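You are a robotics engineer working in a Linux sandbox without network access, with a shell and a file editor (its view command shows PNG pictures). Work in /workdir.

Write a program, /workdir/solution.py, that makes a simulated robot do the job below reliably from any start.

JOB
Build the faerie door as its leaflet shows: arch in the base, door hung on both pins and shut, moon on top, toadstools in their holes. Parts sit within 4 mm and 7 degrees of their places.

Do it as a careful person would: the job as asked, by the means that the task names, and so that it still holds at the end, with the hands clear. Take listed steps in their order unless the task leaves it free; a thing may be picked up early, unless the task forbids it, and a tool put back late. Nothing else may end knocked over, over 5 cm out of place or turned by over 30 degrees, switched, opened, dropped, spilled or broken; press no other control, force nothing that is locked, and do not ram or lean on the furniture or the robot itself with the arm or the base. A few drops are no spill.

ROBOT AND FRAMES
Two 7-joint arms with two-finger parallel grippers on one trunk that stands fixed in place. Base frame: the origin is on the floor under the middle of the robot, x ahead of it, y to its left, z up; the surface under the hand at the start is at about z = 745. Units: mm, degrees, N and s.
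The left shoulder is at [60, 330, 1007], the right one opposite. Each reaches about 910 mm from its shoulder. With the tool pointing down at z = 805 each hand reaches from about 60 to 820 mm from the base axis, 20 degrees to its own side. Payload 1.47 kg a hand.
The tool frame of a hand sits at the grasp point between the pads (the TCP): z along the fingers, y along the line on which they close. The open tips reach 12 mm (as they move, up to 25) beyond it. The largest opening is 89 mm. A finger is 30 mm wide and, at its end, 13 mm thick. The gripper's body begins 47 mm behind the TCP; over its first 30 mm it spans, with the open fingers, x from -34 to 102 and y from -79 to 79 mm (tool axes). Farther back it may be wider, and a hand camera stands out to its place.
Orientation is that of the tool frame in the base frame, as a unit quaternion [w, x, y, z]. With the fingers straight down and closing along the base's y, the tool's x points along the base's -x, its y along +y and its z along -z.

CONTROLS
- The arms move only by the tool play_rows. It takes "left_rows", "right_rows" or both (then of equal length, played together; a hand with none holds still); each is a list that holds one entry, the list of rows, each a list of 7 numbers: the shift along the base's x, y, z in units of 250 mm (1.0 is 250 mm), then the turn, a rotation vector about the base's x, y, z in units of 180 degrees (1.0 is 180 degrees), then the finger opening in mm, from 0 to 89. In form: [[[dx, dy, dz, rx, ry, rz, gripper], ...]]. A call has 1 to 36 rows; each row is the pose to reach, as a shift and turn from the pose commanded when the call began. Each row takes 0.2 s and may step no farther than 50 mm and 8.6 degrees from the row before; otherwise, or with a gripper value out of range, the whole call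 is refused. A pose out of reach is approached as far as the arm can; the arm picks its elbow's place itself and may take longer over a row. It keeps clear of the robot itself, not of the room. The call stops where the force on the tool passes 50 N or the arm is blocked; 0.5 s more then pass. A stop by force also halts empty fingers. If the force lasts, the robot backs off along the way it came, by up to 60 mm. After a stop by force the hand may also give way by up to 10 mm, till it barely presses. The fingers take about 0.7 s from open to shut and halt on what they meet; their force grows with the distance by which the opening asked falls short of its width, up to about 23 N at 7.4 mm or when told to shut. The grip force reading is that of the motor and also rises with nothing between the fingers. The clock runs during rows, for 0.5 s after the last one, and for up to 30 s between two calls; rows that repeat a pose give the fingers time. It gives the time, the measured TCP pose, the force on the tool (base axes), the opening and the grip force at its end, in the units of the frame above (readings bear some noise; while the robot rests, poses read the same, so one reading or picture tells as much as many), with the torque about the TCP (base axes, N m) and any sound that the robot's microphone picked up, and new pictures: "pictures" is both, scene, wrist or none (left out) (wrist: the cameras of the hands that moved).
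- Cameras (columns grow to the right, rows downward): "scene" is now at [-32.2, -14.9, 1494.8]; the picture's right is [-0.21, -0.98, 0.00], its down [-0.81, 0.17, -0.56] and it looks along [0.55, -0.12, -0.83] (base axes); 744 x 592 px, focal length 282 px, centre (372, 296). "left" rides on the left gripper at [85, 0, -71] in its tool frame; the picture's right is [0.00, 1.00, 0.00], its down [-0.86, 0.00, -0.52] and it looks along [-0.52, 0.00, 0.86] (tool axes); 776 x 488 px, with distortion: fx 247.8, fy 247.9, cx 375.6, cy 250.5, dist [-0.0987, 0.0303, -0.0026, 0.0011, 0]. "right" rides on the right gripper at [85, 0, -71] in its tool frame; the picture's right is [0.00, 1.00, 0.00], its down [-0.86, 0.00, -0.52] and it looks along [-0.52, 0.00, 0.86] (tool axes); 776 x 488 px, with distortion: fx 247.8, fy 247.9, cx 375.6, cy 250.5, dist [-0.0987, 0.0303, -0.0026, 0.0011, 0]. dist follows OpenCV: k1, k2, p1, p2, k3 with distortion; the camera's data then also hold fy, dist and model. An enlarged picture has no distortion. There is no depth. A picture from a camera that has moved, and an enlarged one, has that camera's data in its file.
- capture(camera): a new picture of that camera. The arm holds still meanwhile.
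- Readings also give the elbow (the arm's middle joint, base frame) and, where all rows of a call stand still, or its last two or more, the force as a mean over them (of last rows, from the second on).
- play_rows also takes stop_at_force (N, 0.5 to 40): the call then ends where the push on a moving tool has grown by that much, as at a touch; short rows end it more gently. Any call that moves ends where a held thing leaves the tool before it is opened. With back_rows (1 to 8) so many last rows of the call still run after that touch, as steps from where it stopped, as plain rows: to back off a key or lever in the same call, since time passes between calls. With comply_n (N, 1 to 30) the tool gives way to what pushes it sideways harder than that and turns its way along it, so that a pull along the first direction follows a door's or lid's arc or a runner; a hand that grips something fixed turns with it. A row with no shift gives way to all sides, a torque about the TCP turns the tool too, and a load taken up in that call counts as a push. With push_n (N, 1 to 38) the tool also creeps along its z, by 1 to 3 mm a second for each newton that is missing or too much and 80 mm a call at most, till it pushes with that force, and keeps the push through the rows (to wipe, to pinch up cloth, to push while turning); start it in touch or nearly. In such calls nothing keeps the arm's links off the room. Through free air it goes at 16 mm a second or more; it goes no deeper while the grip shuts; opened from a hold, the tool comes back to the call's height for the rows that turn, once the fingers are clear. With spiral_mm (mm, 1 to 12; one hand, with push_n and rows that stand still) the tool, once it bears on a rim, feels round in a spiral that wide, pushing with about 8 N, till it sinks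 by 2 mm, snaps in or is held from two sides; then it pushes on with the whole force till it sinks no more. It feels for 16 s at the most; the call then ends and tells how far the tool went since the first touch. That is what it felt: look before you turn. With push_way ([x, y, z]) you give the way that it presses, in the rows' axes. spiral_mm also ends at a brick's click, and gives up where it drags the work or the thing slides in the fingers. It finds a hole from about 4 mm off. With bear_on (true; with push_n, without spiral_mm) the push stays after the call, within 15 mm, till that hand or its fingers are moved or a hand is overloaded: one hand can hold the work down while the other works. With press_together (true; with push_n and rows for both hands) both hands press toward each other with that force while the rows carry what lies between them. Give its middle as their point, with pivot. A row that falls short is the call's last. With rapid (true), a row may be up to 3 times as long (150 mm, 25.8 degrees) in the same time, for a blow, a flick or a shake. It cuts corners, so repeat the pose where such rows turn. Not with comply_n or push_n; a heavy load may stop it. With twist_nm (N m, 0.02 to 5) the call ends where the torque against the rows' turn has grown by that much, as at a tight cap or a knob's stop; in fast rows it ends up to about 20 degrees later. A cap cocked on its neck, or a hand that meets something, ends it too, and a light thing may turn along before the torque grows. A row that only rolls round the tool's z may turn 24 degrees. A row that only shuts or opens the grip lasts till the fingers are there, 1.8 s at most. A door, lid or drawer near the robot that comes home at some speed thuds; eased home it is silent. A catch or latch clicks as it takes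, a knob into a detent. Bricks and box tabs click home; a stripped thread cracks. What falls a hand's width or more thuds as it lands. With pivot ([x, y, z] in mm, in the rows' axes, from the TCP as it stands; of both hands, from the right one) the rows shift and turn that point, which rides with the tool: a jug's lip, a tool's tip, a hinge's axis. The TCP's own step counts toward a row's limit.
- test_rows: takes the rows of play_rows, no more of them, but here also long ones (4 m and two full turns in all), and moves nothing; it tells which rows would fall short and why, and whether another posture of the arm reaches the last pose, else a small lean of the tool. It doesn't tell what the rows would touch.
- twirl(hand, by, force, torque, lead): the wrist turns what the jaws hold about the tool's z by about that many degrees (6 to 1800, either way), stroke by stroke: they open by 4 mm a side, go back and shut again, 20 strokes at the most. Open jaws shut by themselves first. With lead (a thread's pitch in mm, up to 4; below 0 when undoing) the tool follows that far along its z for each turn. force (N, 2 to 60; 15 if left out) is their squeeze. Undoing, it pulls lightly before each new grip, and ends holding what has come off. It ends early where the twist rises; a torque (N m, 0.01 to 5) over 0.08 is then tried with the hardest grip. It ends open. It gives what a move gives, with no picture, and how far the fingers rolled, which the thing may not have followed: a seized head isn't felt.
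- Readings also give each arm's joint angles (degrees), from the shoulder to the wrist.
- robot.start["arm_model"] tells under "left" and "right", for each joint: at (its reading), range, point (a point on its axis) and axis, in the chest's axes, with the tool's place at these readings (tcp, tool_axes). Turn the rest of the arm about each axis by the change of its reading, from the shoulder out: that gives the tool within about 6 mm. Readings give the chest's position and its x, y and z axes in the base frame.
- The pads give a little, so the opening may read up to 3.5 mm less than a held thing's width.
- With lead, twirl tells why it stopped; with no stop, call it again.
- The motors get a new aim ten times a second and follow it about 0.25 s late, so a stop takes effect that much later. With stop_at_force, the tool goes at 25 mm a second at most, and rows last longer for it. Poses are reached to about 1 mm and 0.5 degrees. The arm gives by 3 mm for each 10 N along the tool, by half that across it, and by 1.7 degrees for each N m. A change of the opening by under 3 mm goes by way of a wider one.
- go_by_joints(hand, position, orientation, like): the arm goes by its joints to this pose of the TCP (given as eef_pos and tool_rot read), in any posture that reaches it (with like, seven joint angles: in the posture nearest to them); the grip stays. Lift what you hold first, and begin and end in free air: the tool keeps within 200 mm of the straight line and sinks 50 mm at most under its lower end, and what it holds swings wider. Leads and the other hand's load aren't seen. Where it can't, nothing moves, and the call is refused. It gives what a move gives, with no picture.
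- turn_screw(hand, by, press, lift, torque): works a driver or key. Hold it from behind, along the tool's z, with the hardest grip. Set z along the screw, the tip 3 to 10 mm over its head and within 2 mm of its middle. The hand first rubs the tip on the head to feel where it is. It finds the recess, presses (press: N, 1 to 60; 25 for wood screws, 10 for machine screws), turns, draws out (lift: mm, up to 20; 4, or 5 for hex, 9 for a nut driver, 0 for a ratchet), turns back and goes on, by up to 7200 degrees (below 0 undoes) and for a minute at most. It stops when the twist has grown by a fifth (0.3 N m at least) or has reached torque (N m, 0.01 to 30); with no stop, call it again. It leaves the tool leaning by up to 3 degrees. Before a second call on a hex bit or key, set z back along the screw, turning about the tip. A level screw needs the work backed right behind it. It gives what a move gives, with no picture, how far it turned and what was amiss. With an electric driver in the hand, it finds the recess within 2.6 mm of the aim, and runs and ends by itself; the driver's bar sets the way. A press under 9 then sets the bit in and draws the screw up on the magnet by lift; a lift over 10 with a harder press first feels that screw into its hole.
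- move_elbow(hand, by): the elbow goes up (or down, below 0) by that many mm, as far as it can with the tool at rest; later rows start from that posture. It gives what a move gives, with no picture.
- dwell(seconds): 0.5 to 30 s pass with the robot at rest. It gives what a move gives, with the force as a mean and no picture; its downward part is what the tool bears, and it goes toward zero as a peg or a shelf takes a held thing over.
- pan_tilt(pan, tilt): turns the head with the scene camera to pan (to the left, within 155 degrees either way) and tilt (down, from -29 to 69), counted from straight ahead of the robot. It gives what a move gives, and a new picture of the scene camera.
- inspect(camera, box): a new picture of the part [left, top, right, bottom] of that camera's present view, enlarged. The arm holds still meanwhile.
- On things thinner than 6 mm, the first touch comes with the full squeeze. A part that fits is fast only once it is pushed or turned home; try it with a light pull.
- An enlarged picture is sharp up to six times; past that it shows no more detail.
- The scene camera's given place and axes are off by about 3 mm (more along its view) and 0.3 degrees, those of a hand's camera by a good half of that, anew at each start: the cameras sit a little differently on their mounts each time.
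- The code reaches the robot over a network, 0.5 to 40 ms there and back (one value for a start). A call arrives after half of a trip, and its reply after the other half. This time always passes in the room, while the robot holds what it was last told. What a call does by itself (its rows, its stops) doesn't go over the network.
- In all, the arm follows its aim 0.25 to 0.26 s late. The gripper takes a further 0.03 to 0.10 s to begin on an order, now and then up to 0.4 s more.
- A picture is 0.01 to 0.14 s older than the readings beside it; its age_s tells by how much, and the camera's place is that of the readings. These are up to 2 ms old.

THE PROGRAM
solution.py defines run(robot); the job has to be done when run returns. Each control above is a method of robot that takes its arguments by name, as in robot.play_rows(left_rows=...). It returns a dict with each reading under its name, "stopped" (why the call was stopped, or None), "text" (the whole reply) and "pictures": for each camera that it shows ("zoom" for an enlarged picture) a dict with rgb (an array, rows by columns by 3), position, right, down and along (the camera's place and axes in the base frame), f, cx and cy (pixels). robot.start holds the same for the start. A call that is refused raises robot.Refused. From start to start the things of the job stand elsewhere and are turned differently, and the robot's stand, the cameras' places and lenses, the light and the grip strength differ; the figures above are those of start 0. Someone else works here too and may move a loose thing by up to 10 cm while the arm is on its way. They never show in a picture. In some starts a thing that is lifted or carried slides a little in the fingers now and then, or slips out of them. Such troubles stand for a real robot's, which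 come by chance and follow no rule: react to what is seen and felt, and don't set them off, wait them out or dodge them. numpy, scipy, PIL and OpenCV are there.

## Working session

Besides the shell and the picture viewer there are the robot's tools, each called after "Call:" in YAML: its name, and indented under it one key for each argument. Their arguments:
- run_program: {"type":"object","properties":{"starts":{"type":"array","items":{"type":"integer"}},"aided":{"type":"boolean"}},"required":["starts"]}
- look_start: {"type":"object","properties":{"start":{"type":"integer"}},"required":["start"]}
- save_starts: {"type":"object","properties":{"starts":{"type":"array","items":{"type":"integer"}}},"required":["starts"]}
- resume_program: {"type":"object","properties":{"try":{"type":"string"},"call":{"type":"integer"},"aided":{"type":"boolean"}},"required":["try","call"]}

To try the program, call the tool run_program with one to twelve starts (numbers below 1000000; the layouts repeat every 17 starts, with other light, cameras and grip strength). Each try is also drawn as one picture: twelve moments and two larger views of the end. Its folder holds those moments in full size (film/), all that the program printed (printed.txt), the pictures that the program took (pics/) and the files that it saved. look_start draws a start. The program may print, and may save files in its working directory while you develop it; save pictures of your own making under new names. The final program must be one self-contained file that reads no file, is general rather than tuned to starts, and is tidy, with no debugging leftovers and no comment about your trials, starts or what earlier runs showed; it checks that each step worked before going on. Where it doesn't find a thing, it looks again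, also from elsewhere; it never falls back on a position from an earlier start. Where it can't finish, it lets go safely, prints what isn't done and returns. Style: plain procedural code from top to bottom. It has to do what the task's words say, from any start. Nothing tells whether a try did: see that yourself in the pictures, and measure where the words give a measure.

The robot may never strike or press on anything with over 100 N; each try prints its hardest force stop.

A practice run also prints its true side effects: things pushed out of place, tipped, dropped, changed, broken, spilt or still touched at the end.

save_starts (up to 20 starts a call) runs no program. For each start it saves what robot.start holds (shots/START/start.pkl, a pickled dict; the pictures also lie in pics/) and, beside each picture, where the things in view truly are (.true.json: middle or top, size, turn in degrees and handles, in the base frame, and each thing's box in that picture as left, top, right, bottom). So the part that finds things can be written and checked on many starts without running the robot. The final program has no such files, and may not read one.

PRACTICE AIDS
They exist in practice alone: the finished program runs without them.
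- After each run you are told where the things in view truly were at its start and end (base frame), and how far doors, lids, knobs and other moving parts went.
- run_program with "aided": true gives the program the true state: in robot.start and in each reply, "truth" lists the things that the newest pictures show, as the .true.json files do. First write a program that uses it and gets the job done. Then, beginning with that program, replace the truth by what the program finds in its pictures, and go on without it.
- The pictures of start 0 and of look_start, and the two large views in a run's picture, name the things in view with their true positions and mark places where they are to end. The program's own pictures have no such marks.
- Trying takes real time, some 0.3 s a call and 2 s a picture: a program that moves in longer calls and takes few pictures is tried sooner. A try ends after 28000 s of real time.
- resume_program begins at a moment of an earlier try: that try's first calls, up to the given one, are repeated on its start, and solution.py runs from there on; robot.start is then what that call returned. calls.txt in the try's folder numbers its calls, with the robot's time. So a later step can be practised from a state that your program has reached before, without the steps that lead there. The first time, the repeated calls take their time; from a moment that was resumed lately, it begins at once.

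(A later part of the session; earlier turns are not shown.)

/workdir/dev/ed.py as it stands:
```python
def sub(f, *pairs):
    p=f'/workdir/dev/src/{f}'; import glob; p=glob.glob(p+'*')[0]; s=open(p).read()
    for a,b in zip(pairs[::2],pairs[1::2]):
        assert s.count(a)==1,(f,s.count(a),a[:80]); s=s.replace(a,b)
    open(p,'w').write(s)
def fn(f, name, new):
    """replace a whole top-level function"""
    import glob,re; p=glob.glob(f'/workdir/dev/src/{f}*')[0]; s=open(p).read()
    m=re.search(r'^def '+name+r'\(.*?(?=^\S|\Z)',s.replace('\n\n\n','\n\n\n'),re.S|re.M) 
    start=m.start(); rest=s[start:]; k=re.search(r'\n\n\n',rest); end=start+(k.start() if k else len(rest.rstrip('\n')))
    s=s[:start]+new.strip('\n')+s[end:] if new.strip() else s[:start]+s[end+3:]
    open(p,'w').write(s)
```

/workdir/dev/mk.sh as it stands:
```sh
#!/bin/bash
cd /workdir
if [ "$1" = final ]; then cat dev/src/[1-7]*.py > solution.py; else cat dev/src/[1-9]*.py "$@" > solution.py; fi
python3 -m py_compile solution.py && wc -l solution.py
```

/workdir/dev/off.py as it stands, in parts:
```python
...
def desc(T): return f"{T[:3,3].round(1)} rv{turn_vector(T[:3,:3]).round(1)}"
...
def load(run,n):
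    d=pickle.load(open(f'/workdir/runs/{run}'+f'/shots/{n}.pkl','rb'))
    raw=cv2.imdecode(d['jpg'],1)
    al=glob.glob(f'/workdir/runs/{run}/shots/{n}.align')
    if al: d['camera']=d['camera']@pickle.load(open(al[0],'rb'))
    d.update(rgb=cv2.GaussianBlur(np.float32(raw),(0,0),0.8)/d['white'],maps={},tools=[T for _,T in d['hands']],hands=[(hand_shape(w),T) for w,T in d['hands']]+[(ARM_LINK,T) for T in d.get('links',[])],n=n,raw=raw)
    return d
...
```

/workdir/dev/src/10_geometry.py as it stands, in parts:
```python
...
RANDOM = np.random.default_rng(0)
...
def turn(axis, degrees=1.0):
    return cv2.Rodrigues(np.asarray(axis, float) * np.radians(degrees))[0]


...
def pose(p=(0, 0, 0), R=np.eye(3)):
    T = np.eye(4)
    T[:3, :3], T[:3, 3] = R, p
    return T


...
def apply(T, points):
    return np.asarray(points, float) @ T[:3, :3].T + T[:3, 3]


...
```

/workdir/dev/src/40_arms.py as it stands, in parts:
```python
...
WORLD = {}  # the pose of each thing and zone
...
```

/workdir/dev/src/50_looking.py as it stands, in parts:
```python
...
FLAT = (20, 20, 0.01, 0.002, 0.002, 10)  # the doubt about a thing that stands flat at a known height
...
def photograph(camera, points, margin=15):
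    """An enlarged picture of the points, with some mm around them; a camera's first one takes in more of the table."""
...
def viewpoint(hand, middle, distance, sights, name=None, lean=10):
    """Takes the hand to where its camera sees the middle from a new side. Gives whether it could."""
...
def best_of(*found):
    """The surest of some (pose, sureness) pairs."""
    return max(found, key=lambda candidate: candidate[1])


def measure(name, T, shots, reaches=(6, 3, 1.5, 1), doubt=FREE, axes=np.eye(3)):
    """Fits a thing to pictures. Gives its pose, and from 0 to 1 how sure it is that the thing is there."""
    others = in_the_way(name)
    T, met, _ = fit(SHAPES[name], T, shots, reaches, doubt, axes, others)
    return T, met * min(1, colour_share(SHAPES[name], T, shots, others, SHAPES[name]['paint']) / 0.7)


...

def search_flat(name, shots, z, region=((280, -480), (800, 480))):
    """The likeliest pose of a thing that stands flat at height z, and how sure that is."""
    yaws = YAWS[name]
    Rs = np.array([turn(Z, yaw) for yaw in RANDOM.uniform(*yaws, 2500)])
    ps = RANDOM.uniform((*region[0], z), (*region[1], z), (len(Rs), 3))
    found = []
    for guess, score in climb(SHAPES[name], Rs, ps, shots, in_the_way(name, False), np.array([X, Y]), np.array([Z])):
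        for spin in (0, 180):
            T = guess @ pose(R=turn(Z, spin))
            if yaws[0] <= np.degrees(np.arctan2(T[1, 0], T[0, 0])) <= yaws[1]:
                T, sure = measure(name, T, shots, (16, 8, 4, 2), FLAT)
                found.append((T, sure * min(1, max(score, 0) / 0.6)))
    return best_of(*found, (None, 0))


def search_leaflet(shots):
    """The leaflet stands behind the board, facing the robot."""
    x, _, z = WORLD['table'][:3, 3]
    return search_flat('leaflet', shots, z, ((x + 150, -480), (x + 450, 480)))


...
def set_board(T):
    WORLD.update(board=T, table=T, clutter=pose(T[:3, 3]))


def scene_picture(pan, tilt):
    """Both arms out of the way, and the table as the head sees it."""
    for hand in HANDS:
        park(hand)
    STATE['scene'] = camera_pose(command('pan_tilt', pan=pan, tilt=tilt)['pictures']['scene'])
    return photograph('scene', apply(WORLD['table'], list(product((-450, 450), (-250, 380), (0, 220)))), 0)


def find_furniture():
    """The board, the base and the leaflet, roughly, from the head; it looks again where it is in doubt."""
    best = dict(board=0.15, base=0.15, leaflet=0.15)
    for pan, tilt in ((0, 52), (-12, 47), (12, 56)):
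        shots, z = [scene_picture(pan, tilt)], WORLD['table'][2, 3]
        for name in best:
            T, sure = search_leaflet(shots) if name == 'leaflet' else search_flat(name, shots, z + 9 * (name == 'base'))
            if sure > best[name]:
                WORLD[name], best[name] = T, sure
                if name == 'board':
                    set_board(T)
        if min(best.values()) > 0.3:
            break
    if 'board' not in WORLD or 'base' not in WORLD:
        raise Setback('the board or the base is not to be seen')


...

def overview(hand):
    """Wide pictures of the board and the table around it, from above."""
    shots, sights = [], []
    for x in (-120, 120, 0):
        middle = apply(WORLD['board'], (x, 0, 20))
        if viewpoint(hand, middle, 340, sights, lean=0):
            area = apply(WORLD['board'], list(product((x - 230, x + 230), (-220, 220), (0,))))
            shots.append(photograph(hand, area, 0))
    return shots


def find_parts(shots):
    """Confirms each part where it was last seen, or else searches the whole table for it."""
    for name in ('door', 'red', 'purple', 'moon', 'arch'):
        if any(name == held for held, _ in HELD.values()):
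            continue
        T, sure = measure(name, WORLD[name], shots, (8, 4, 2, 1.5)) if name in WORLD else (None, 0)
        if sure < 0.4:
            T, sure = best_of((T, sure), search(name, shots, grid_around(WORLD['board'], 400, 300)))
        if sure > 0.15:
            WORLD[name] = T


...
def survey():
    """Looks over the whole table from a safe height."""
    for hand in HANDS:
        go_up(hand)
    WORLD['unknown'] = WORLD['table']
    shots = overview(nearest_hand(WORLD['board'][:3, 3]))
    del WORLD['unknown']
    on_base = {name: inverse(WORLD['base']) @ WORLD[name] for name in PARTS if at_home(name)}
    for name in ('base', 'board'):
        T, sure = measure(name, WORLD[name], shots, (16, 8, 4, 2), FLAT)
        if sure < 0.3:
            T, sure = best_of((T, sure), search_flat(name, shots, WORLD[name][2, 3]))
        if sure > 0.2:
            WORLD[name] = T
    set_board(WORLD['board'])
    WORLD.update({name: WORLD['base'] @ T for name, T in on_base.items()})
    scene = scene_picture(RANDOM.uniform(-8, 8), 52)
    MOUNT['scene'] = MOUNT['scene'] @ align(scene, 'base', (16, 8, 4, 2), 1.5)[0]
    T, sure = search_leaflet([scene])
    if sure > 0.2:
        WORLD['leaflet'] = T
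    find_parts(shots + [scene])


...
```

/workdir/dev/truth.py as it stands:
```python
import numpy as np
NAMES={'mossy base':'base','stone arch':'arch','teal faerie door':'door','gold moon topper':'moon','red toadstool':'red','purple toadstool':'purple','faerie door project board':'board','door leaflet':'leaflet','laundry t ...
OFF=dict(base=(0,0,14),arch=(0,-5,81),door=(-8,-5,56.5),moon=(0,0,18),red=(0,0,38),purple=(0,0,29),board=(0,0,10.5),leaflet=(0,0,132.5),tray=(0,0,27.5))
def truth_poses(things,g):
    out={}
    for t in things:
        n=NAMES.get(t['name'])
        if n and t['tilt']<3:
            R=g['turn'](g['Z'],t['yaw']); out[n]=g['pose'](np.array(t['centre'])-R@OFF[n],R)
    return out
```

View /workdir/runs/026_start64/film.png

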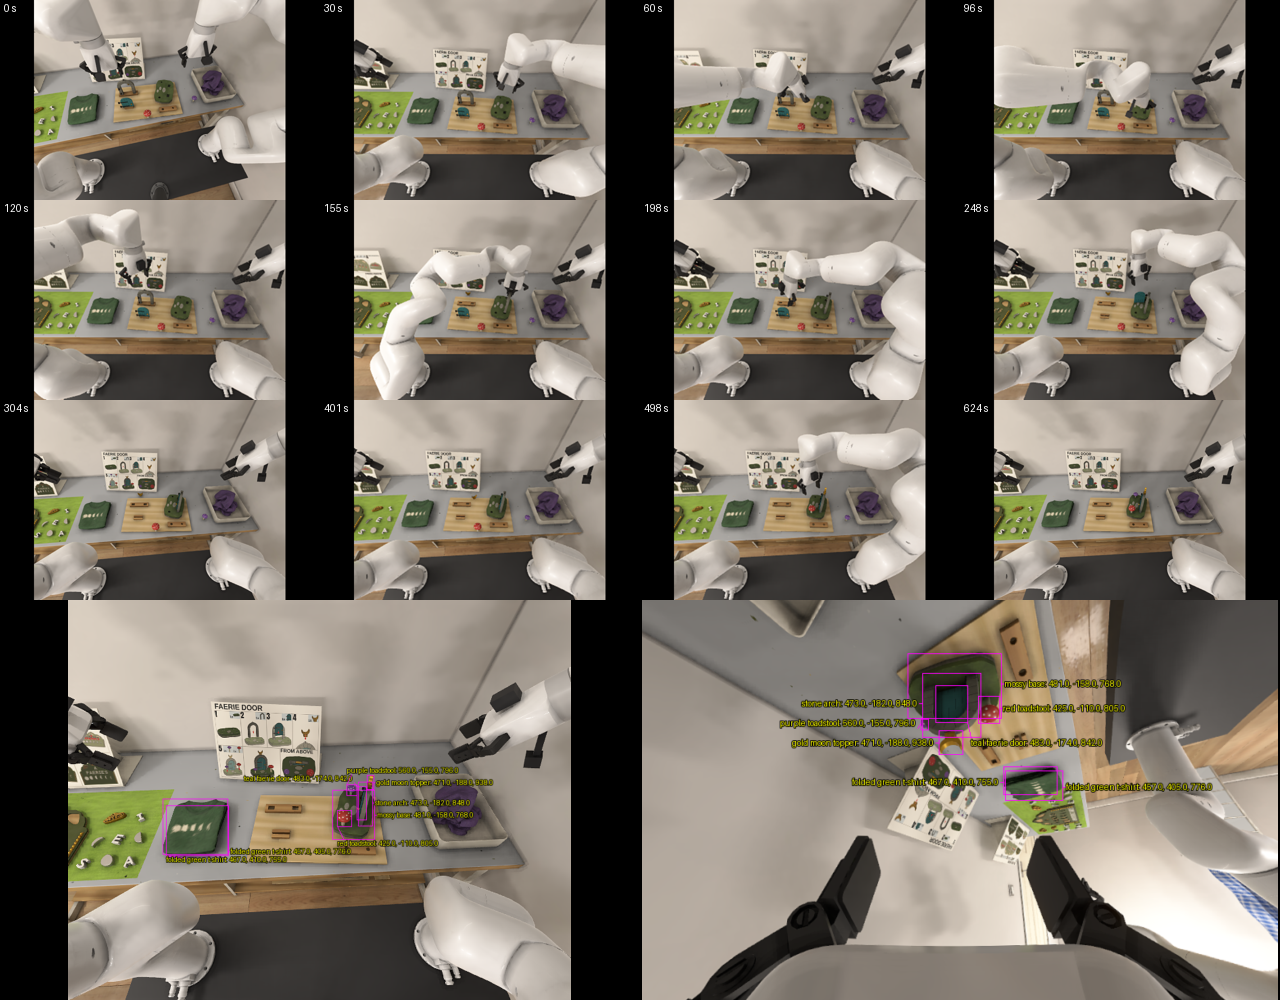

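```bash
cd /workdir && grep -n "moon" runs/026_start64/log.txt | cut -c1-210 | head -50; echo; grep -n "moon" runs/026_start57/log.txt | cut -c1-230 | head -50
```

```text
38: 39   79s   search moon -> [<610.3,89.3,774.3 yaw-92.3 z(0.495,0.544,-0.68)>,0.10] (3.1s)
148:124  226s  fit_part moon 
149:124  226s   locate moon 
163:137  255s     search moon -> [<619.4,96.0,745.8 yaw88.7 z(0.046,0.001,1.00)>,0.42] (6.6s)
167:143  268s    measure moon [#53,#54] <620.2,95.1,744.3 yaw89.6 z(0.002,0.031,1.00)> sure 0.61 moved [1.9 3.1] 
169:143  270s    plan_move moon -> [left,grasp(2, 0, 0)c6<0.0,0.0,35.6 yaw90.0 z(0.000,0.000,-1.00)>,goal(arch<0.0,0.0,153.0 yaw0.0 z(0.000,0.000,1.00)>)] (1.9s)
170:143  270s   next_move moon -> [moon,left,grasp(2, 0, 0)c6<0.0,0.0,35.6 yaw90.0 z(0.000,0.000,-1.00)>,goal(arch<0.0,0.0,153.0 yaw0.0 z(0.000,0.000,1.00)>)] (1.9s)
171:143  270s   take left moon grasp(2, 0, 0)c6<0.0,0.0,35.6 yaw90.0 z(0.000,0.000,-1.00)> 
173:146  276s    measure moon [#55] <621.0,95.3,744.3 yaw89.6 z(0.002,0.031,1.00)> sure 0.68 moved [0.9 0. ] 
181:153  286s    !! put the moon left the fingers
184:154  287s   locate moon 
197:166  308s     search moon -> [<575.6,7.3,756.1 yaw-70.9 z(-0.007,0.001,1.00)>,0.55] (1.3s)
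201:171  317s    measure moon [#60,#61] <575.6,7.3,754.4 yaw-70.3 z(0.006,-0.004,1.00)> sure 0.68 moved [1.7 0.9] 
203:171  320s    plan_move moon -> [right,grasp(2, 0, 0)c6<0.0,0.0,35.6 yaw90.0 z(0.000,0.000,-1.00)>,goal(arch<0.0,0.0,153.0 yaw180.0 z(0.000,0.000,1.00)>)] (2.2s)
204:171  320s   next_move moon -> [moon,right,grasp(2, 0, 0)c6<0.0,0.0,35.6 yaw90.0 z(0.000,0.000,-1.00)>,goal(arch<0.0,0.0,153.0 yaw180.0 z(0.000,0.000,1.00)>)] (2.2s)
205:171  320s   take right moon grasp(2, 0, 0)c6<0.0,0.0,35.6 yaw90.0 z(0.000,0.000,-1.00)> 
208:176  327s    measure moon [#62] <575.7,7.2,754.4 yaw-70.1 z(0.006,-0.004,1.00)> sure 0.77 moved [0.1 0.2] 
218:185  342s     hold moon #64 [0.84, 0.71] shift [-0.6  0.2  0.4] turn [-0.2  0.2  0.1] [0.74, 0.74] 
222:190  349s     hold moon #67 [0.83, 0.7] shift [ 0.4  0.  -0.3] turn [-0.1  0.6  0.1] [0.74, 0.74] 
227:192  352s   locate moon 
232:196  357s    measure moon [#70,#71] <471.2,-187.9,920.6 yaw-18.1 z(-0.008,0.004,1.00)> sure 0.67 moved [0.5 1.3] 
329:269  518s   measure moon [#98,#99,#100] <470.8,-187.5,920.3 yaw-18.7 z(0.004,-0.007,1.00)> sure 0.64 moved [0.7 1.1] 
336:271  520s  END moon <-0.3,-0.3,152.6 yaw-179.7 z(-0.004,0.007,1.00)>

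38: 40   80s   search moon -> [<356.1,-265.9,753.4 yaw26.8 z(-0.828,-0.370,0.42)>,0.54] (0.6s)
145:122  222s  fit_part moon 
146:122  222s   locate moon 
149:126  230s    measure moon [#46,#47] <356.5,-265.7,754.4 yaw25.9 z(-0.835,-0.383,0.39)> sure 0.74 moved [1.1 1.8] 
151:126  231s    plan_move moon -> None (1.5s)
152:126  231s    plan_move moon -> None (0.1s)
153:126  232s    plan_move moon -> None (0.4s)
154:126  232s    plan_move moon -> None (0.2s)
155:126  232s    plan_move moon -> None (0.4s)
156:126  234s    plan_move moon -> None (1.1s)
157:126  234s    plan_move moon -> None (0.1s)
158:126  234s    plan_move moon -> None (0.1s)
159:126  234s    plan_move moon -> None (0.2s)
160:126  236s    plan_move moon -> None (1.7s)
161:126  236s    plan_move moon -> None (0.1s)
162:126  236s    plan_move moon -> None (0.1s)
163:126  236s    plan_move moon -> None (0.1s)
164:126  237s    plan_move moon -> None (0.6s)
165:126  237s    plan_move moon -> None (0.1s)
166:126  237s    plan_move moon -> None (0.1s)
167:126  237s    plan_move moon -> None (0.2s)
177:130  264s   next_move moon -> [red,right,grasp(1, -80, 180)c24<0.0,16.4,36.9 yaw-90.0 z(0.000,-0.985,-0.17)>,goal(board<0.0,12.6,15.5 yaw0.0 z(0.000,-0.961,0.28)>)] (34.5s)
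202:149  295s   locate moon 
205:153  303s    measure moon [#55,#56] <356.6,-265.9,754.3 yaw28.2 z(-0.833,-0.386,0.40)> sure 0.70 moved [0.2 1. ] 
207:153  303s    plan_move moon -> None (0.1s)
208:153  303s    plan_move moon -> None (0.1s)
209:153  304s    plan_move moon -> None (0.2s)
210:153  305s    plan_move moon -> [left,grasp(0, 50, 0)c17<11.6,0.0,28.5 yaw180.0 z(-0.766,0.000,-0.64)>,goal(board<-67.8,-100.1,9.0 yaw150.0 z(0.000,0.000,1.00)>)] (1.3s)
211:153  305s   next_move moon -> [moon,left,grasp(0, 50, 0)c17<11.6,0.0,28.5 yaw180.0 z(-0.766,0.000,-0.64)>,goal(board<-67.8,-100.1,9.0 yaw150.0 z(0.000,0.000,1.00)>)] (1.7s)
212:153  305s   take left moon grasp(0, 50, 0)c17<11.6,0.0,28.5 yaw180.0 z(-0.766,0.000,-0.64)> 
215:158  316s    measure moon [#57] <356.5,-265.1,754.3 yaw26.8 z(-0.842,-0.365,0.40)> sure 0.71 moved [0.9 1.4] 
227:170  339s     hold moon #59 [0.6, 0.58] shift [0.4 1.1 4.9] turn [  0.7 -27.   -0.4] [0.26, 0.22, 0.58] 
228:170  339s     !! line_up the moon has slid too far in the fingers
229:170  339s    !! put the moon has slid too far in the fingers
237:175  347s       hold moon #63 [0.64, 0.68] shift [-2.9 -0.3 -1.5] turn [ 0.1 -5.9  0.1] [0.7, 0.47, 0.3] 
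241:181  352s       hold moon #66 [0.69, 0.66] shift [-1.   0.  -0.9] turn [ 0.2 -0.3  0. ] [0.58, 0.4, 0.57, 0.29] 
251:187  358s   locate moon 
254:191  366s    measure moon [#69,#70] <430.7,-22.8,762.9 yaw-2.2 z(-0.918,0.006,0.40)> sure 0.83 moved [3.2 1.1] 
256:191  366s    plan_move moon -> None (0.1s)
257:191  366s    plan_move moon -> None (0.1s)
258:191  367s    plan_move moon -> [right,grasp(1, 20, 180)c19<6.4,0.0,39.5 yaw0.0 z(-0.342,0.000,-0.94)>,goal(arch<0.0,0.0,153.0 yaw180.0 z(0.000,0.000,1.00)>)] (1.1s)
259:191  367s   next_move moon -> [moon,right,grasp(1, 20, 180)c19<6.4,0.0,39.5 yaw0.0 z(-0.342,0.000,-0.94)>,goal(arch<0.0,0.0,153.0 yaw180.0 z(0.000,0.000,1.00)>)] (1.5s)
260:191  367s   take right moon grasp(1, 20, 180)c19<6.4,0.0,39.5 yaw0.0 z(-0.342,0.000,-0.94)> 
263:196  375s    measure moon [#71] <429.9,-23.1,762.9 yaw-2.0 z(-0.918,0.004,0.40)> sure 0.77 moved [0.8 0.2] 
278:211  419s     hold moon #73 [0.74, 0.79] shift [0.3 0.3 0.5] turn [-0.4 -1.  -0.1] [0.82, 0.82] 
282:216  430s     hold moon #76 [0.77, 0.76] shift [ 0.2 -0.1 -0.3] turn [-0.1  1.3  0.1] [0.8, 0.83] 
287:218  434s   locate moon 
292:222  441s    measure moon [#79,#80] <654.6,-194.0,921.6 yaw112.2 z(-0.016,0.007,1.00)> sure 0.67 moved [0.6 2. ] 
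387:286  570s   measure moon [#105,#106,#107] <654.5,-194.0,921.1 yaw111.9 z(0.002,0.003,1.00)> sure 0.72 moved [0.6 1.1] 
393:287  572s  END moon <-0.1,-0.1,152.6 yaw179.7 z(-0.005,0.004,1.00)>
```

```bash
cd /workdir && sed -n 20,42p runs/026_start64/log.txt | cut -c1-170; sed -n 148,168p runs/026_start64/log.txt | cut -c1-170; grep -H "search moon\|search red\|search purple" runs/02[056]*/log.txt | awk -F'>,' '{split($2,a,"]"); if (a[1]<0.4) print}' | cut -c1-170
```

```text
 27   52s   measure base [#6] <481.2,-157.3,753.9 yaw161.1 z(-0.000,0.000,1.00)> sure 0.78 moved [0. 0.] 
 27   52s   measure base [#7] <481.2,-157.3,753.9 yaw161.1 z(-0.000,0.000,1.00)> sure 0.72 moved [0. 0.] 
 27   52s   measure base [#8] <481.2,-157.3,753.9 yaw161.1 z(-0.000,0.000,1.00)> sure 0.81 moved [0. 0.] 
 27   52s   measure base [#9] <481.2,-157.3,753.9 yaw161.1 z(-0.000,0.000,1.00)> sure 0.67 moved [0. 0.] 
 27   52s  calibration_views -> [[#6,#7,#8,#9],<481.2,-157.3,753.9 yaw161.1 z(-0.000,0.000,1.00)>]
 27   52s  survey 
 28   53s   play l 3 <294.0,-158.2,1012.5 yaw-179.9 z(0.502,0.001,-0.86)> e [-0.  -0.1  0.1] 0.0 F [-0.3  0.  -0.6] w 88.7 q [ 56   6  20 108 -36  63 -89]   
 29   55s   play l 21 <446.3,58.5,1007.7 yaw-90.0 z(0.000,0.000,-1.00)> e [-0.   0.8 -0.2] 0.3 F [0.7 0.2 0. ] w 88.7 q [ 34  -1   1 111   0  70 -55]   
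 31   59s   play l 26 <345.0,-93.5,989.9 yaw150.0 z(0.224,-0.129,-0.97)> e [-0.  -0.6  0.8] 0.3 F [ 0.1 -0.4 -0.1] w 88.7 q [  46   -2   13  120   -9   50 -146]   
 34   67s   play l 53 <524.5,23.7,989.9 yaw30.0 z(-0.224,-0.129,-0.97)> e [-0.6  0.3 -0.7] 0.3 F [0.6 0.3 0.5] w 88.7 q [ 39  23 -14  83  18  84  52]   
 35   68s   measure base [#10,#11,#12] <481.5,-156.6,754.0 yaw161.1 z(-0.000,0.000,1.00)> sure 0.69 moved [0.8 0. ] 
 35   68s   measure board [#10,#11,#12] <440.1,-20.2,745.0 yaw-93.6 z(-0.000,-0.000,1.00)> sure 0.33 moved [4.3 0.7] 
 36   69s   play l 4 <529.7,27.4,1014.1 yaw29.8 z(-0.225,-0.132,-0.97)> e [ 0.1 -0.   0.4] 0.0 F [-0.2  0.9  0.4] w 88.7 q [ 38  24 -14  78  18  88  52]   
 39   72s   align base [1.6 1.2 5.2] [0.38, -0.3, -0.18] 0.71
 39   72s   search_flat leaflet -> [<847.0,-585.4,745.0 yaw-101.8 z(-0.000,0.000,1.00)>,0.01] (0.1s)
 39   72s   measure door [#10,#11,#12,#13] <408.8,110.6,753.5 yaw-93.9 z(0.007,-0.005,1.00)> sure 0.50 moved [2.3 0.7] 
 39   76s   search red -> [<304.1,-9.2,753.1 yaw12.4 z(0.020,0.002,1.00)>,0.66] (3.2s)
 39   76s   search purple -> [<363.7,-338.6,745.1 yaw82.6 z(0.023,-0.082,1.00)>,0.50] (0.6s)
 39   79s   search moon -> [<610.3,89.3,774.3 yaw-92.3 z(0.495,0.544,-0.68)>,0.10] (3.1s)
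 39   80s   measure arch [#10,#11,#12,#13] <518.5,102.7,754.7 yaw-94.2 z(0.003,-0.000,1.00)> sure 0.67 moved [2.8 0.2] 
 39   80s  fit_part arch 
 39   80s   locate arch 
 41   85s    play l 13 <543.8,143.3,990.9 yaw60.0 z(-0.129,-0.224,-0.97)> e [ 0.7  0.3 -0. ] 0.4 F [0.6 0.6 0.2] w 88.7 q [ 18  11  -4 100  16  74  69]   
124  226s  fit_part moon 
124  226s   locate moon 
124  226s    survey 
125  227s     play r 5 <514.1,-176.7,1019.8 yaw0.4 z(-0.264,-0.005,-0.96)> e [ 0.5 -0.2 -0.2] 0.2 F [-0.7  0.  -0.4] w 88.8 q [23 13 -7 91  5 91 15]   
126  228s     play r 15 <482.7,117.0,1009.5 yaw30.0 z(0.000,0.000,-1.00)> e [-0.4 -0.  -0.7] 0.2 F [-0.2 -0.3  0.4] w 88.8 q [45 29  3 71 -1 80 17]   
129  234s     play r 41 <410.9,-172.6,1009.5 yaw-120.0 z(0.000,0.000,-1.00)> e [0.1 0.1 0.8] 0.6 F [-0.6  0.2 -0.6] w 88.8 q [ 35 -18 -10 127  -3  71 147]   
132  241s     play r 49 <391.7,68.5,991.0 yaw120.0 z(0.129,-0.224,-0.97)> e [ 0.2  0.  -0.8] 0.3 F [-0.4 -0.8  0.7] w 88.8 q [ 56  14   0  96 -14  78 -60]   
133  242s     measure base [#49,#50,#51] <481.3,-156.6,754.1 yaw160.9 z(-0.000,0.000,1.00)> sure 0.53 moved [0.9 0.2] 
133  242s     measure board [#49,#50,#51] <439.7,-22.3,745.0 yaw-94.0 z(-0.000,-0.000,1.00)> sure 0.34 moved [2.2 0.4] 
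134  243s     play r 4 <388.7,74.1,1014.1 yaw119.7 z(0.130,-0.227,-0.97)> e [-1.1 -0.1  0.6] 0.0 F [-0.3  0.   0.3] w 88.8 q [ 56  14   1  92 -14  82 -60]   
137  247s     align base [-0.5 -1.2 -1.3] [-0.06, 0.03, 0.31] 0.76
137  247s     search_flat leaflet -> [<836.7,-586.9,745.0 yaw-101.5 z(0.000,0.000,1.00)>,0.01] (0.4s)
137  248s     measure door [#49,#50,#51,#52] <475.3,-176.6,784.7 yaw161.6 z(-0.021,-0.006,1.00)> sure 0.50 moved [1.1 0.5] 
137  248s     measure red [#49,#50,#51,#52] <305.4,-8.6,753.8 yaw12.4 z(0.001,0.003,1.00)> sure 0.51 moved [1.7 1.1] 
137  248s     measure purple [#49,#50,#51,#52] <361.8,-338.0,743.1 yaw82.5 z(0.057,-0.112,0.99)> sure 0.59 moved [2.8 2.6] 
137  255s     search moon -> [<619.4,96.0,745.8 yaw88.7 z(0.046,0.001,1.00)>,0.42] (6.6s)
137  256s     measure arch [#49,#50,#51,#52] <470.8,-186.7,767.4 yaw160.7 z(-0.004,-0.007,1.00)> sure 0.65 moved [0.6 0.4] 
139  260s    play l 19 <621.6,106.3,866.2 yaw90.0 z(-0.000,-0.259,-0.97)> e [ 0.  -0.1  0.1] 0.2 F [-0.1 -0.1  0. ] w 88.5 q [20 29 -4 97 21 52 95]   
142  267s    play l 45 <624.0,86.8,866.2 yaw-60.0 z(-0.129,0.224,-0.97)> e [ 0.1 -0.3 -0.2] 0.3 F [0.1 0.  0.7] w 88.5 q [ 19  46  13  66 -17  82 -26]   
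143  268s    measure moon [#53,#54] <620.2,95.1,744.3 yaw89.6 z(0.002,0.031,1.00)> sure 0.61 moved [1.9 3.1] 
143  268s   locate -> True
runs/020_start35/log.txt:172  318s    search red -> [None,0] (0.0s)
runs/020_start39/log.txt: 40   78s   search moon -> [<329.1,-292.5,764.8 yaw41.1 z(0.561,-0.628,-0.54)>,0.27] (1.7s)
runs/020_start42/log.txt: 39   78s   search moon -> [<633.0,-164.8,746.0 yaw-121.3 z(0.016,-0.030,1.00)>,0.31] (3.8s)
runs/025_start47/log.txt: 39  110s   search moon -> [<620.4,94.8,745.7 yaw-91.1 z(-0.006,0.054,1.00)>,0.34] (3.8s)
runs/025_start48/log.txt: 41  116s   search moon -> [<251.3,-75.5,745.5 yaw59.1 z(-0.005,0.009,1.00)>,0.37] (1.8s)
runs/025_start53/log.txt: 41  121s   search moon -> [<589.5,-44.9,774.6 yaw83.4 z(0.311,0.860,-0.40)>,0.34] (2.7s)
runs/026_start64/log.txt: 39   79s   search moon -> [<610.3,89.3,774.3 yaw-92.3 z(0.495,0.544,-0.68)>,0.10] (3.1s)
```

```bash
cd /workdir && for f in runs/01[89]*/log.txt runs/02[056]*/log.txt; do echo -n "$(dirname $f | cut -c6-) : "; grep "search_flat leaflet" $f | sed -E 's/.*\[<([-0-9.]+),([-0-9.]+),[0-9.]+ yaw([-0-9.]+) .*>,([0-9.]+)\].*/(\1,\2,\3)\4/; s/.*None.*/None/' | tr '\n' ' '; echo; done
```

```text
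018_start17 : (720.9,85.4,-90.3)0.36 (714.9,87.9,-89.9)0.36 (714.4,87.1,-90.1)0.42 
018_start18 : (726.3,254.5,-84.7)0.38 (725.1,260.8,-84.6)0.35 
018_start19 : (788.7,27.3,-92.3)0.38 (785.9,28.2,-91.5)0.41 
018_start20 : (736.8,162.9,-89.9)0.40 (736.3,163.1,-89.7)0.34 (680.2,184.8,-67.4)0.04 
018_start21 : (762.4,291.7,-91.8)0.31 (759.2,296.5,-91.5)0.30 
018_start22 : (696.8,221.9,-87.9)0.37 (691.4,227.2,-87.6)0.39 
018_start23 : (826.2,137.9,-89.6)0.46 (819.5,140.7,-89.4)0.36 
018_start24 : (824.3,103.3,-91.0)0.43 (820.3,100.4,-90.9)0.37 (820.5,100.1,-91.2)0.39 
019_start25 : (784.0,114.3,-91.2)0.41 (783.9,111.8,-90.8)0.41 
019_start26 : (800.2,264.6,-96.2)0.34 (805.2,268.2,-96.2)0.32 
019_start27 : (774.8,110.8,-94.8)0.38 (776.1,113.4,-94.8)0.34 
019_start28 : (731.6,197.9,-88.8)0.40 (728.4,200.2,-88.9)0.34 
019_start29 : (832.9,131.6,-92.7)0.46 (840.4,126.4,-92.3)0.40 
019_start30 : (763.2,159.4,-97.2)0.39 (712.5,177.1,-78.0)0.07 
019_start31 : (724.7,179.9,-86.6)0.41 (731.4,179.0,-86.6)0.37 (731.4,178.9,-86.6)0.36 (731.4,179.1,-86.6)0.37 (730.5,179.3,-86.5)0.37 (730.4,179.3,-86.5)0.34 (730.5,179.3,-86.5)0.37 (730.4,179.5,-86.5)0.37 (729.8,179.6,-86.4)0.35 (730.5,179.4,-86.4)0.36 (731.4,178.8,-86.6)0.36 (730.7,179.2,-86.5)0.38 (730.6,179.3,-86.5)0.38 (730.8,179.2,-86.5)0.38 (730.4,179.2,-86.5)0.38 (730.5,179.4,-86.5)0.37 (731.0,179.1,-86.6)0.35 (729.7,179.5,-86.4)0.37 (730.6,179.3,-86.5)0.36 (730.6,179.1,-86.5)0.36 (730.8,179.2,-86.5)0.36 (730.3,179.4,-86.4)0.37 (730.1,179.4,-86.4)0.35 (730.6,179.4,-86.5)0.36 (731.5,177.7,-86.6)0.36 (731.9,177.6,-86.8)0.36 (732.8,177.2,-86.9)0.36 (732.5,177.3,-86.8)0.35 (732.6,177.4,-86.8)0.37 (733.5,176.8,-87.0)0.38 (732.6,177.3,-86.9)0.36 (732.1,177.4,-86.8)0.36 (732.7,177.2,-86.8)0.37 (732.7,177.2,-86.9)0.36 (732.7,177.3,-86.9)0.37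 (733.4,176.9,-86.9)0.37 (733.0,177.1,-86.9)0.36 (732.1,177.5,-86.8)0.37 (732.2,177.5,-86.6)0.35 (731.7,177.7,-86.7)0.36 (732.3,177.5,-86.8)0.36 (733.9,177.7,-87.1)0.38 (733.6,177.7,-87.0)0.36 (733.6,177.8,-87.1)0.36 
019_start32 : (735.0,207.6,-89.3)0.40 (738.0,207.8,-89.6)0.37 
019_start33 : (735.6,177.3,-89.4)0.42 (744.1,173.0,-89.9)0.36 
019_start34 : (714.9,87.1,-88.8)0.37 (715.0,87.6,-90.0)0.41 
020_start35 : (724.9,261.6,-84.6)0.41 (724.9,261.0,-84.5)0.37 (724.4,261.5,-84.3)0.36 
020_start36 : (780.1,28.4,-92.3)0.38 (784.0,27.1,-92.7)0.40 
020_start37 : (740.2,163.4,-89.6)0.39 (733.8,160.2,-90.0)0.34 
020_start38 : (754.0,297.0,-91.9)0.33 (709.0,306.8,-70.0)0.05 
020_start39 : (686.5,220.5,-87.9)0.38 (691.1,227.8,-87.6)0.40 
020_start40 : (814.9,141.0,-89.1)0.36 (821.1,140.7,-89.4)0.39 
020_start41 : (826.3,99.1,-90.7)0.34 (820.2,100.5,-91.0)0.37 
020_start42 : (786.8,112.6,-91.0)0.41 (784.9,110.5,-91.0)0.41 
020_start43 : (803.6,270.3,-95.9)0.31 (804.4,268.2,-96.1)0.28 
020_start44 : (775.0,111.8,-94.7)0.37 (779.0,113.1,-95.0)0.38 
025_start45 : (730.3,200.4,-88.6)0.38 (728.7,200.9,-88.7)0.35 
025_start46 : (840.3,125.0,-92.2)0.40 (841.9,125.7,-92.4)0.42 
025_start47 : (776.0,159.7,-97.5)0.38 (769.5,158.8,-97.6)0.40 
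025_start48 : (727.3,178.8,-86.4)0.39 (730.7,179.2,-86.6)0.41 (731.9,178.3,-86.6)0.41 
025_start49 : (726.6,208.0,-89.1)0.40 (737.0,208.0,-89.5)0.36 
025_start50 : (748.2,168.6,-89.0)0.37 (846.9,-610.0,-113.9)0.02 
025_start51 : (715.2,89.5,-90.0)0.33 (697.8,88.6,-85.1)0.12 
025_start52 : (726.2,258.8,-84.6)0.41 (725.9,260.2,-84.6)0.42 
025_start53 : (785.9,27.4,-92.8)0.40 (784.7,27.3,-92.5)0.41 
025_start54 : (739.4,165.1,-89.8)0.41 (734.5,160.1,-90.1)0.36 
026_start55 : (756.7,293.7,-92.0)0.32 (761.0,295.5,-91.8)0.30 
026_start56 : (690.0,231.9,-87.5)0.36 (689.9,227.9,-87.4)0.38 
026_start57 : (818.5,140.2,-89.4)0.37 (820.9,140.3,-89.4)0.38 
026_start58 : (819.3,97.6,-91.1)0.34 (819.5,100.3,-91.1)0.33 
026_start59 : (784.0,109.9,-90.9)0.39 (784.5,110.5,-91.0)0.38 
026_start60 : (804.0,272.1,-95.8)0.33 (803.8,268.9,-96.0)0.30 
026_start61 : (773.0,114.1,-94.7)0.37 (776.7,114.5,-94.7)0.40 
026_start62 : (724.1,201.1,-88.7)0.40 (724.7,201.5,-88.8)0.44 (729.9,199.1,-88.9)0.42 
026_start63 : (847.9,125.4,-92.5)0.37 (840.6,126.5,-92.4)0.38 
026_start64 : (762.0,155.7,-97.7)0.38 (847.0,-585.4,-101.8)0.01 (836.7,-586.9,-101.5)0.01 (834.6,-580.2,-96.3)0.01 
```

```bash
cd /workdir && grep -H "HEARD" runs/01[89]*/log.txt runs/02[056]*/log.txt | cut -c1-110 | head -20; cat > /tmp/e.py <<'E'
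exec(open('/workdir/dev/ed.py').read())
fn('50','overview','''def overview(hand):
    """Wide pictures of the board and the table around it, from above and from other sides each time."""
    shots, sights = [], [turn(Z, RANDOM.uniform(0, 360)) @ turn(Y, 20) @ Z]
    for x in (-120, 120, 0):
        middle = apply(WORLD['board'], (x, 0, 20))
        if viewpoint(hand, middle, 340, sights, lean=0):
            area = apply(WORLD['board'], list(product((x - 230, x + 230), (-220, 220), (0,))))
            shots.append(photograph(hand, area, 0))
    return shots
''')
sub('50','''    for name in ('base', 'board'):
        T, sure = measure(name, WORLD[name], shots, (16, 8, 4, 2), FLAT)
        if sure < 0.3:
            T, sure = best_of((T, sure), search_flat(name, shots, WORLD[name][2, 3]))
        if sure > 0.2:
            WORLD[name] = T
    set_board(WORLD['board'])
''','''    for name in ('base', 'board'):
        confirm_furniture(name, shots)
    set_board(WORLD['board'])
''','''    T, sure = search_leaflet([scene])
    if sure > 0.2:
        WORLD['leaflet'] = T
    find_parts''','''    confirm_furniture('leaflet', [scene])
    find_parts''',
'''def find_parts(shots):''','''def confirm_furniture(name, shots):
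    """Measures the board, the base or the leaflet where it was last seen, or else searches for it."""
    T, sure = measure(name, WORLD[name], shots, (16, 8, 4, 2), FLAT) if name in WORLD else (None, 0)
    if sure < 0.3:
        T, sure = best_of((T, sure), search_furniture(name, shots))
    if sure > 0.2:
        WORLD[name] = T


def find_parts(shots):''',
'''        shots, z = [scene_picture(pan, tilt)], WORLD['table'][2, 3]
        for name in best:
            T, sure = search_leaflet(shots) if name == 'leaflet' else search_flat(name, shots, z + 9 * (name == 'base'))
''','''        shots = [scene_picture(pan, tilt)]
        for name in best:
            T, sure = search_furniture(name, shots)
''',
'''def search_flat(name, shots, z, region=((280, -480), (800, 480))):''','''def search_flat(name, shots, z, region):''')
fn('50','search_leaflet','''def search_furniture(name, shots):
    """The board lies on the table and the base on the board; the leaflet stands behind them."""
    x, _, z = WORLD['table'][:3, 3]
    near, far = (x + 150, x + 450) if name == 'leaflet' else (280, 800)
    return search_flat(name, shots, z + 9 * (name == 'base'), ((near, -480), (far, 480)))
''')
E
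python3 /tmp/e.py; grep -n "search_leaflet\|search_flat\|search_furniture" dev/src/*.py dev/*.py; dev/mk.sh; cat > /tmp/v.py <<'E'
import glob,re
exec(open('/workdir/dev/off.py').read())
exec(''.join(open(f).read() for f in sorted(glob.glob('/workdir/dev/src/[456]*.py'))))
for run,n,(x,y,a) in (('026_start64',13,(762.0,155.7,-97.7)),('026_start64',52,(762.0,155.7,-97.7)),('025_start50',13,(748.2,168.6,-89.0)),('025_start51',13,(715.2,89.5,-90.0)),('020_start38',13,(754.0,297.0,-91.9)),('026_start63',13,(847.9,125.4,-92.5)),('026_start60',13,(804,272.1,-95.8))):
    d=load(run,n)
    T,s=measure('leaflet',pose((x,y,745),turn(Z,a)),[d],(16,8,4,2),FLAT);print(run,n,desc(T),round(s,2))
    T,s=measure('leaflet',pose((x+40,y-70,745),turn(Z,a+10)),[d],(16,8,4,2),FLAT);print('    off',desc(T),round(s,2))
E
python3 /tmp/v.py
```

```text
runs/018_start24/log.txt:157  322s    HEARD heard: thud
runs/019_start31/log.txt:277  763s    HEARD heard: thud
runs/020_start35/log.txt:166  311s    HEARD heard: thud
runs/025_start45/log.txt:160  367s    HEARD heard: thud
runs/025_start47/log.txt:216  641s    HEARD heard: thud
runs/025_start48/log.txt:152  359s    HEARD heard: thud
dev/src/50_looking.py:215:def search_flat(name, shots, z, region):
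dev/src/50_looking.py:230:def search_furniture(name, shots):
dev/src/50_looking.py:234:    return search_flat(name, shots, z + 9 * (name == 'base'), ((near, -480), (far, 480)))
dev/src/50_looking.py:261:            T, sure = search_furniture(name, shots)
dev/src/50_looking.py:313:        T, sure = best_of((T, sure), search_furniture(name, shots))
dev/src/50_looking.py:336:        found.append(search_flat('tray', shots, z, ((x - 90, y - 130), (x + 90, y + 50))) if shots else (None, 0))
dev/src/90_dev.py:37:for _n in 'search search_flat plan_move door_angle next_move'.split(): _wrap(_n, False, 1)
dev/src/90_dev.py:57:    if who not in ('search', 'measure_hold', 'search_flat'):
dev/boardtest.py:17:        r['base']=search_flat('base',[s],754);WORLD['base']=r['base'][0]
dev/boardtest.py:18:        r['board']=search_flat('board',[s],745);set_board(r['board'][0])
dev/boardtest.py:19:        r['leaflet']=search_leaflet([s])
1930 solution.py
026_start64 13 [768.1 159.9 745. ] rv[  0.    0.  -97.5] 0.27
    off [797.3  76.3 745. ] rv[ -0.   -0.  -88.2] 0.05
026_start64 52 [770.  158.3 745. ] rv[  0.    0.  -97.9] 0.26
    off [797.4  79.1 745. ] rv[  0.    0.  -86.9] 0.04
025_start50 13 [741.9 172.7 745. ] rv[ -0.  -0. -90.] 0.25
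    off [782.   91.9 745. ] rv[ -0.   -0.  -80.7] 0.07
025_start51 13 [713.7  86.8 745. ] rv[ -0.   -0.  -89.9] 0.25
    off [747.9   8.7 745. ] rv[  0.   -0.  -79.2] 0.04
020_start38 13 [759.7 296.5 745. ] rv[  0.    0.  -91.4] 0.29
    off [795.  220.1 745. ] rv[ -0.    0.  -80.2] 0.04
026_start63 13 [840.5 126.5 745. ] rv[ -0.   -0.  -92.5] 0.37
    off [875.4  48.1 745. ] rv[  0.   -0.  -79.6] 0.04
026_start60 13 [803.8 268.9 745. ] rv[  0.   0. -96.] 0.29
    off [834.2 191.4 745. ] rv[  0.   -0.  -84.3] 0.04
```

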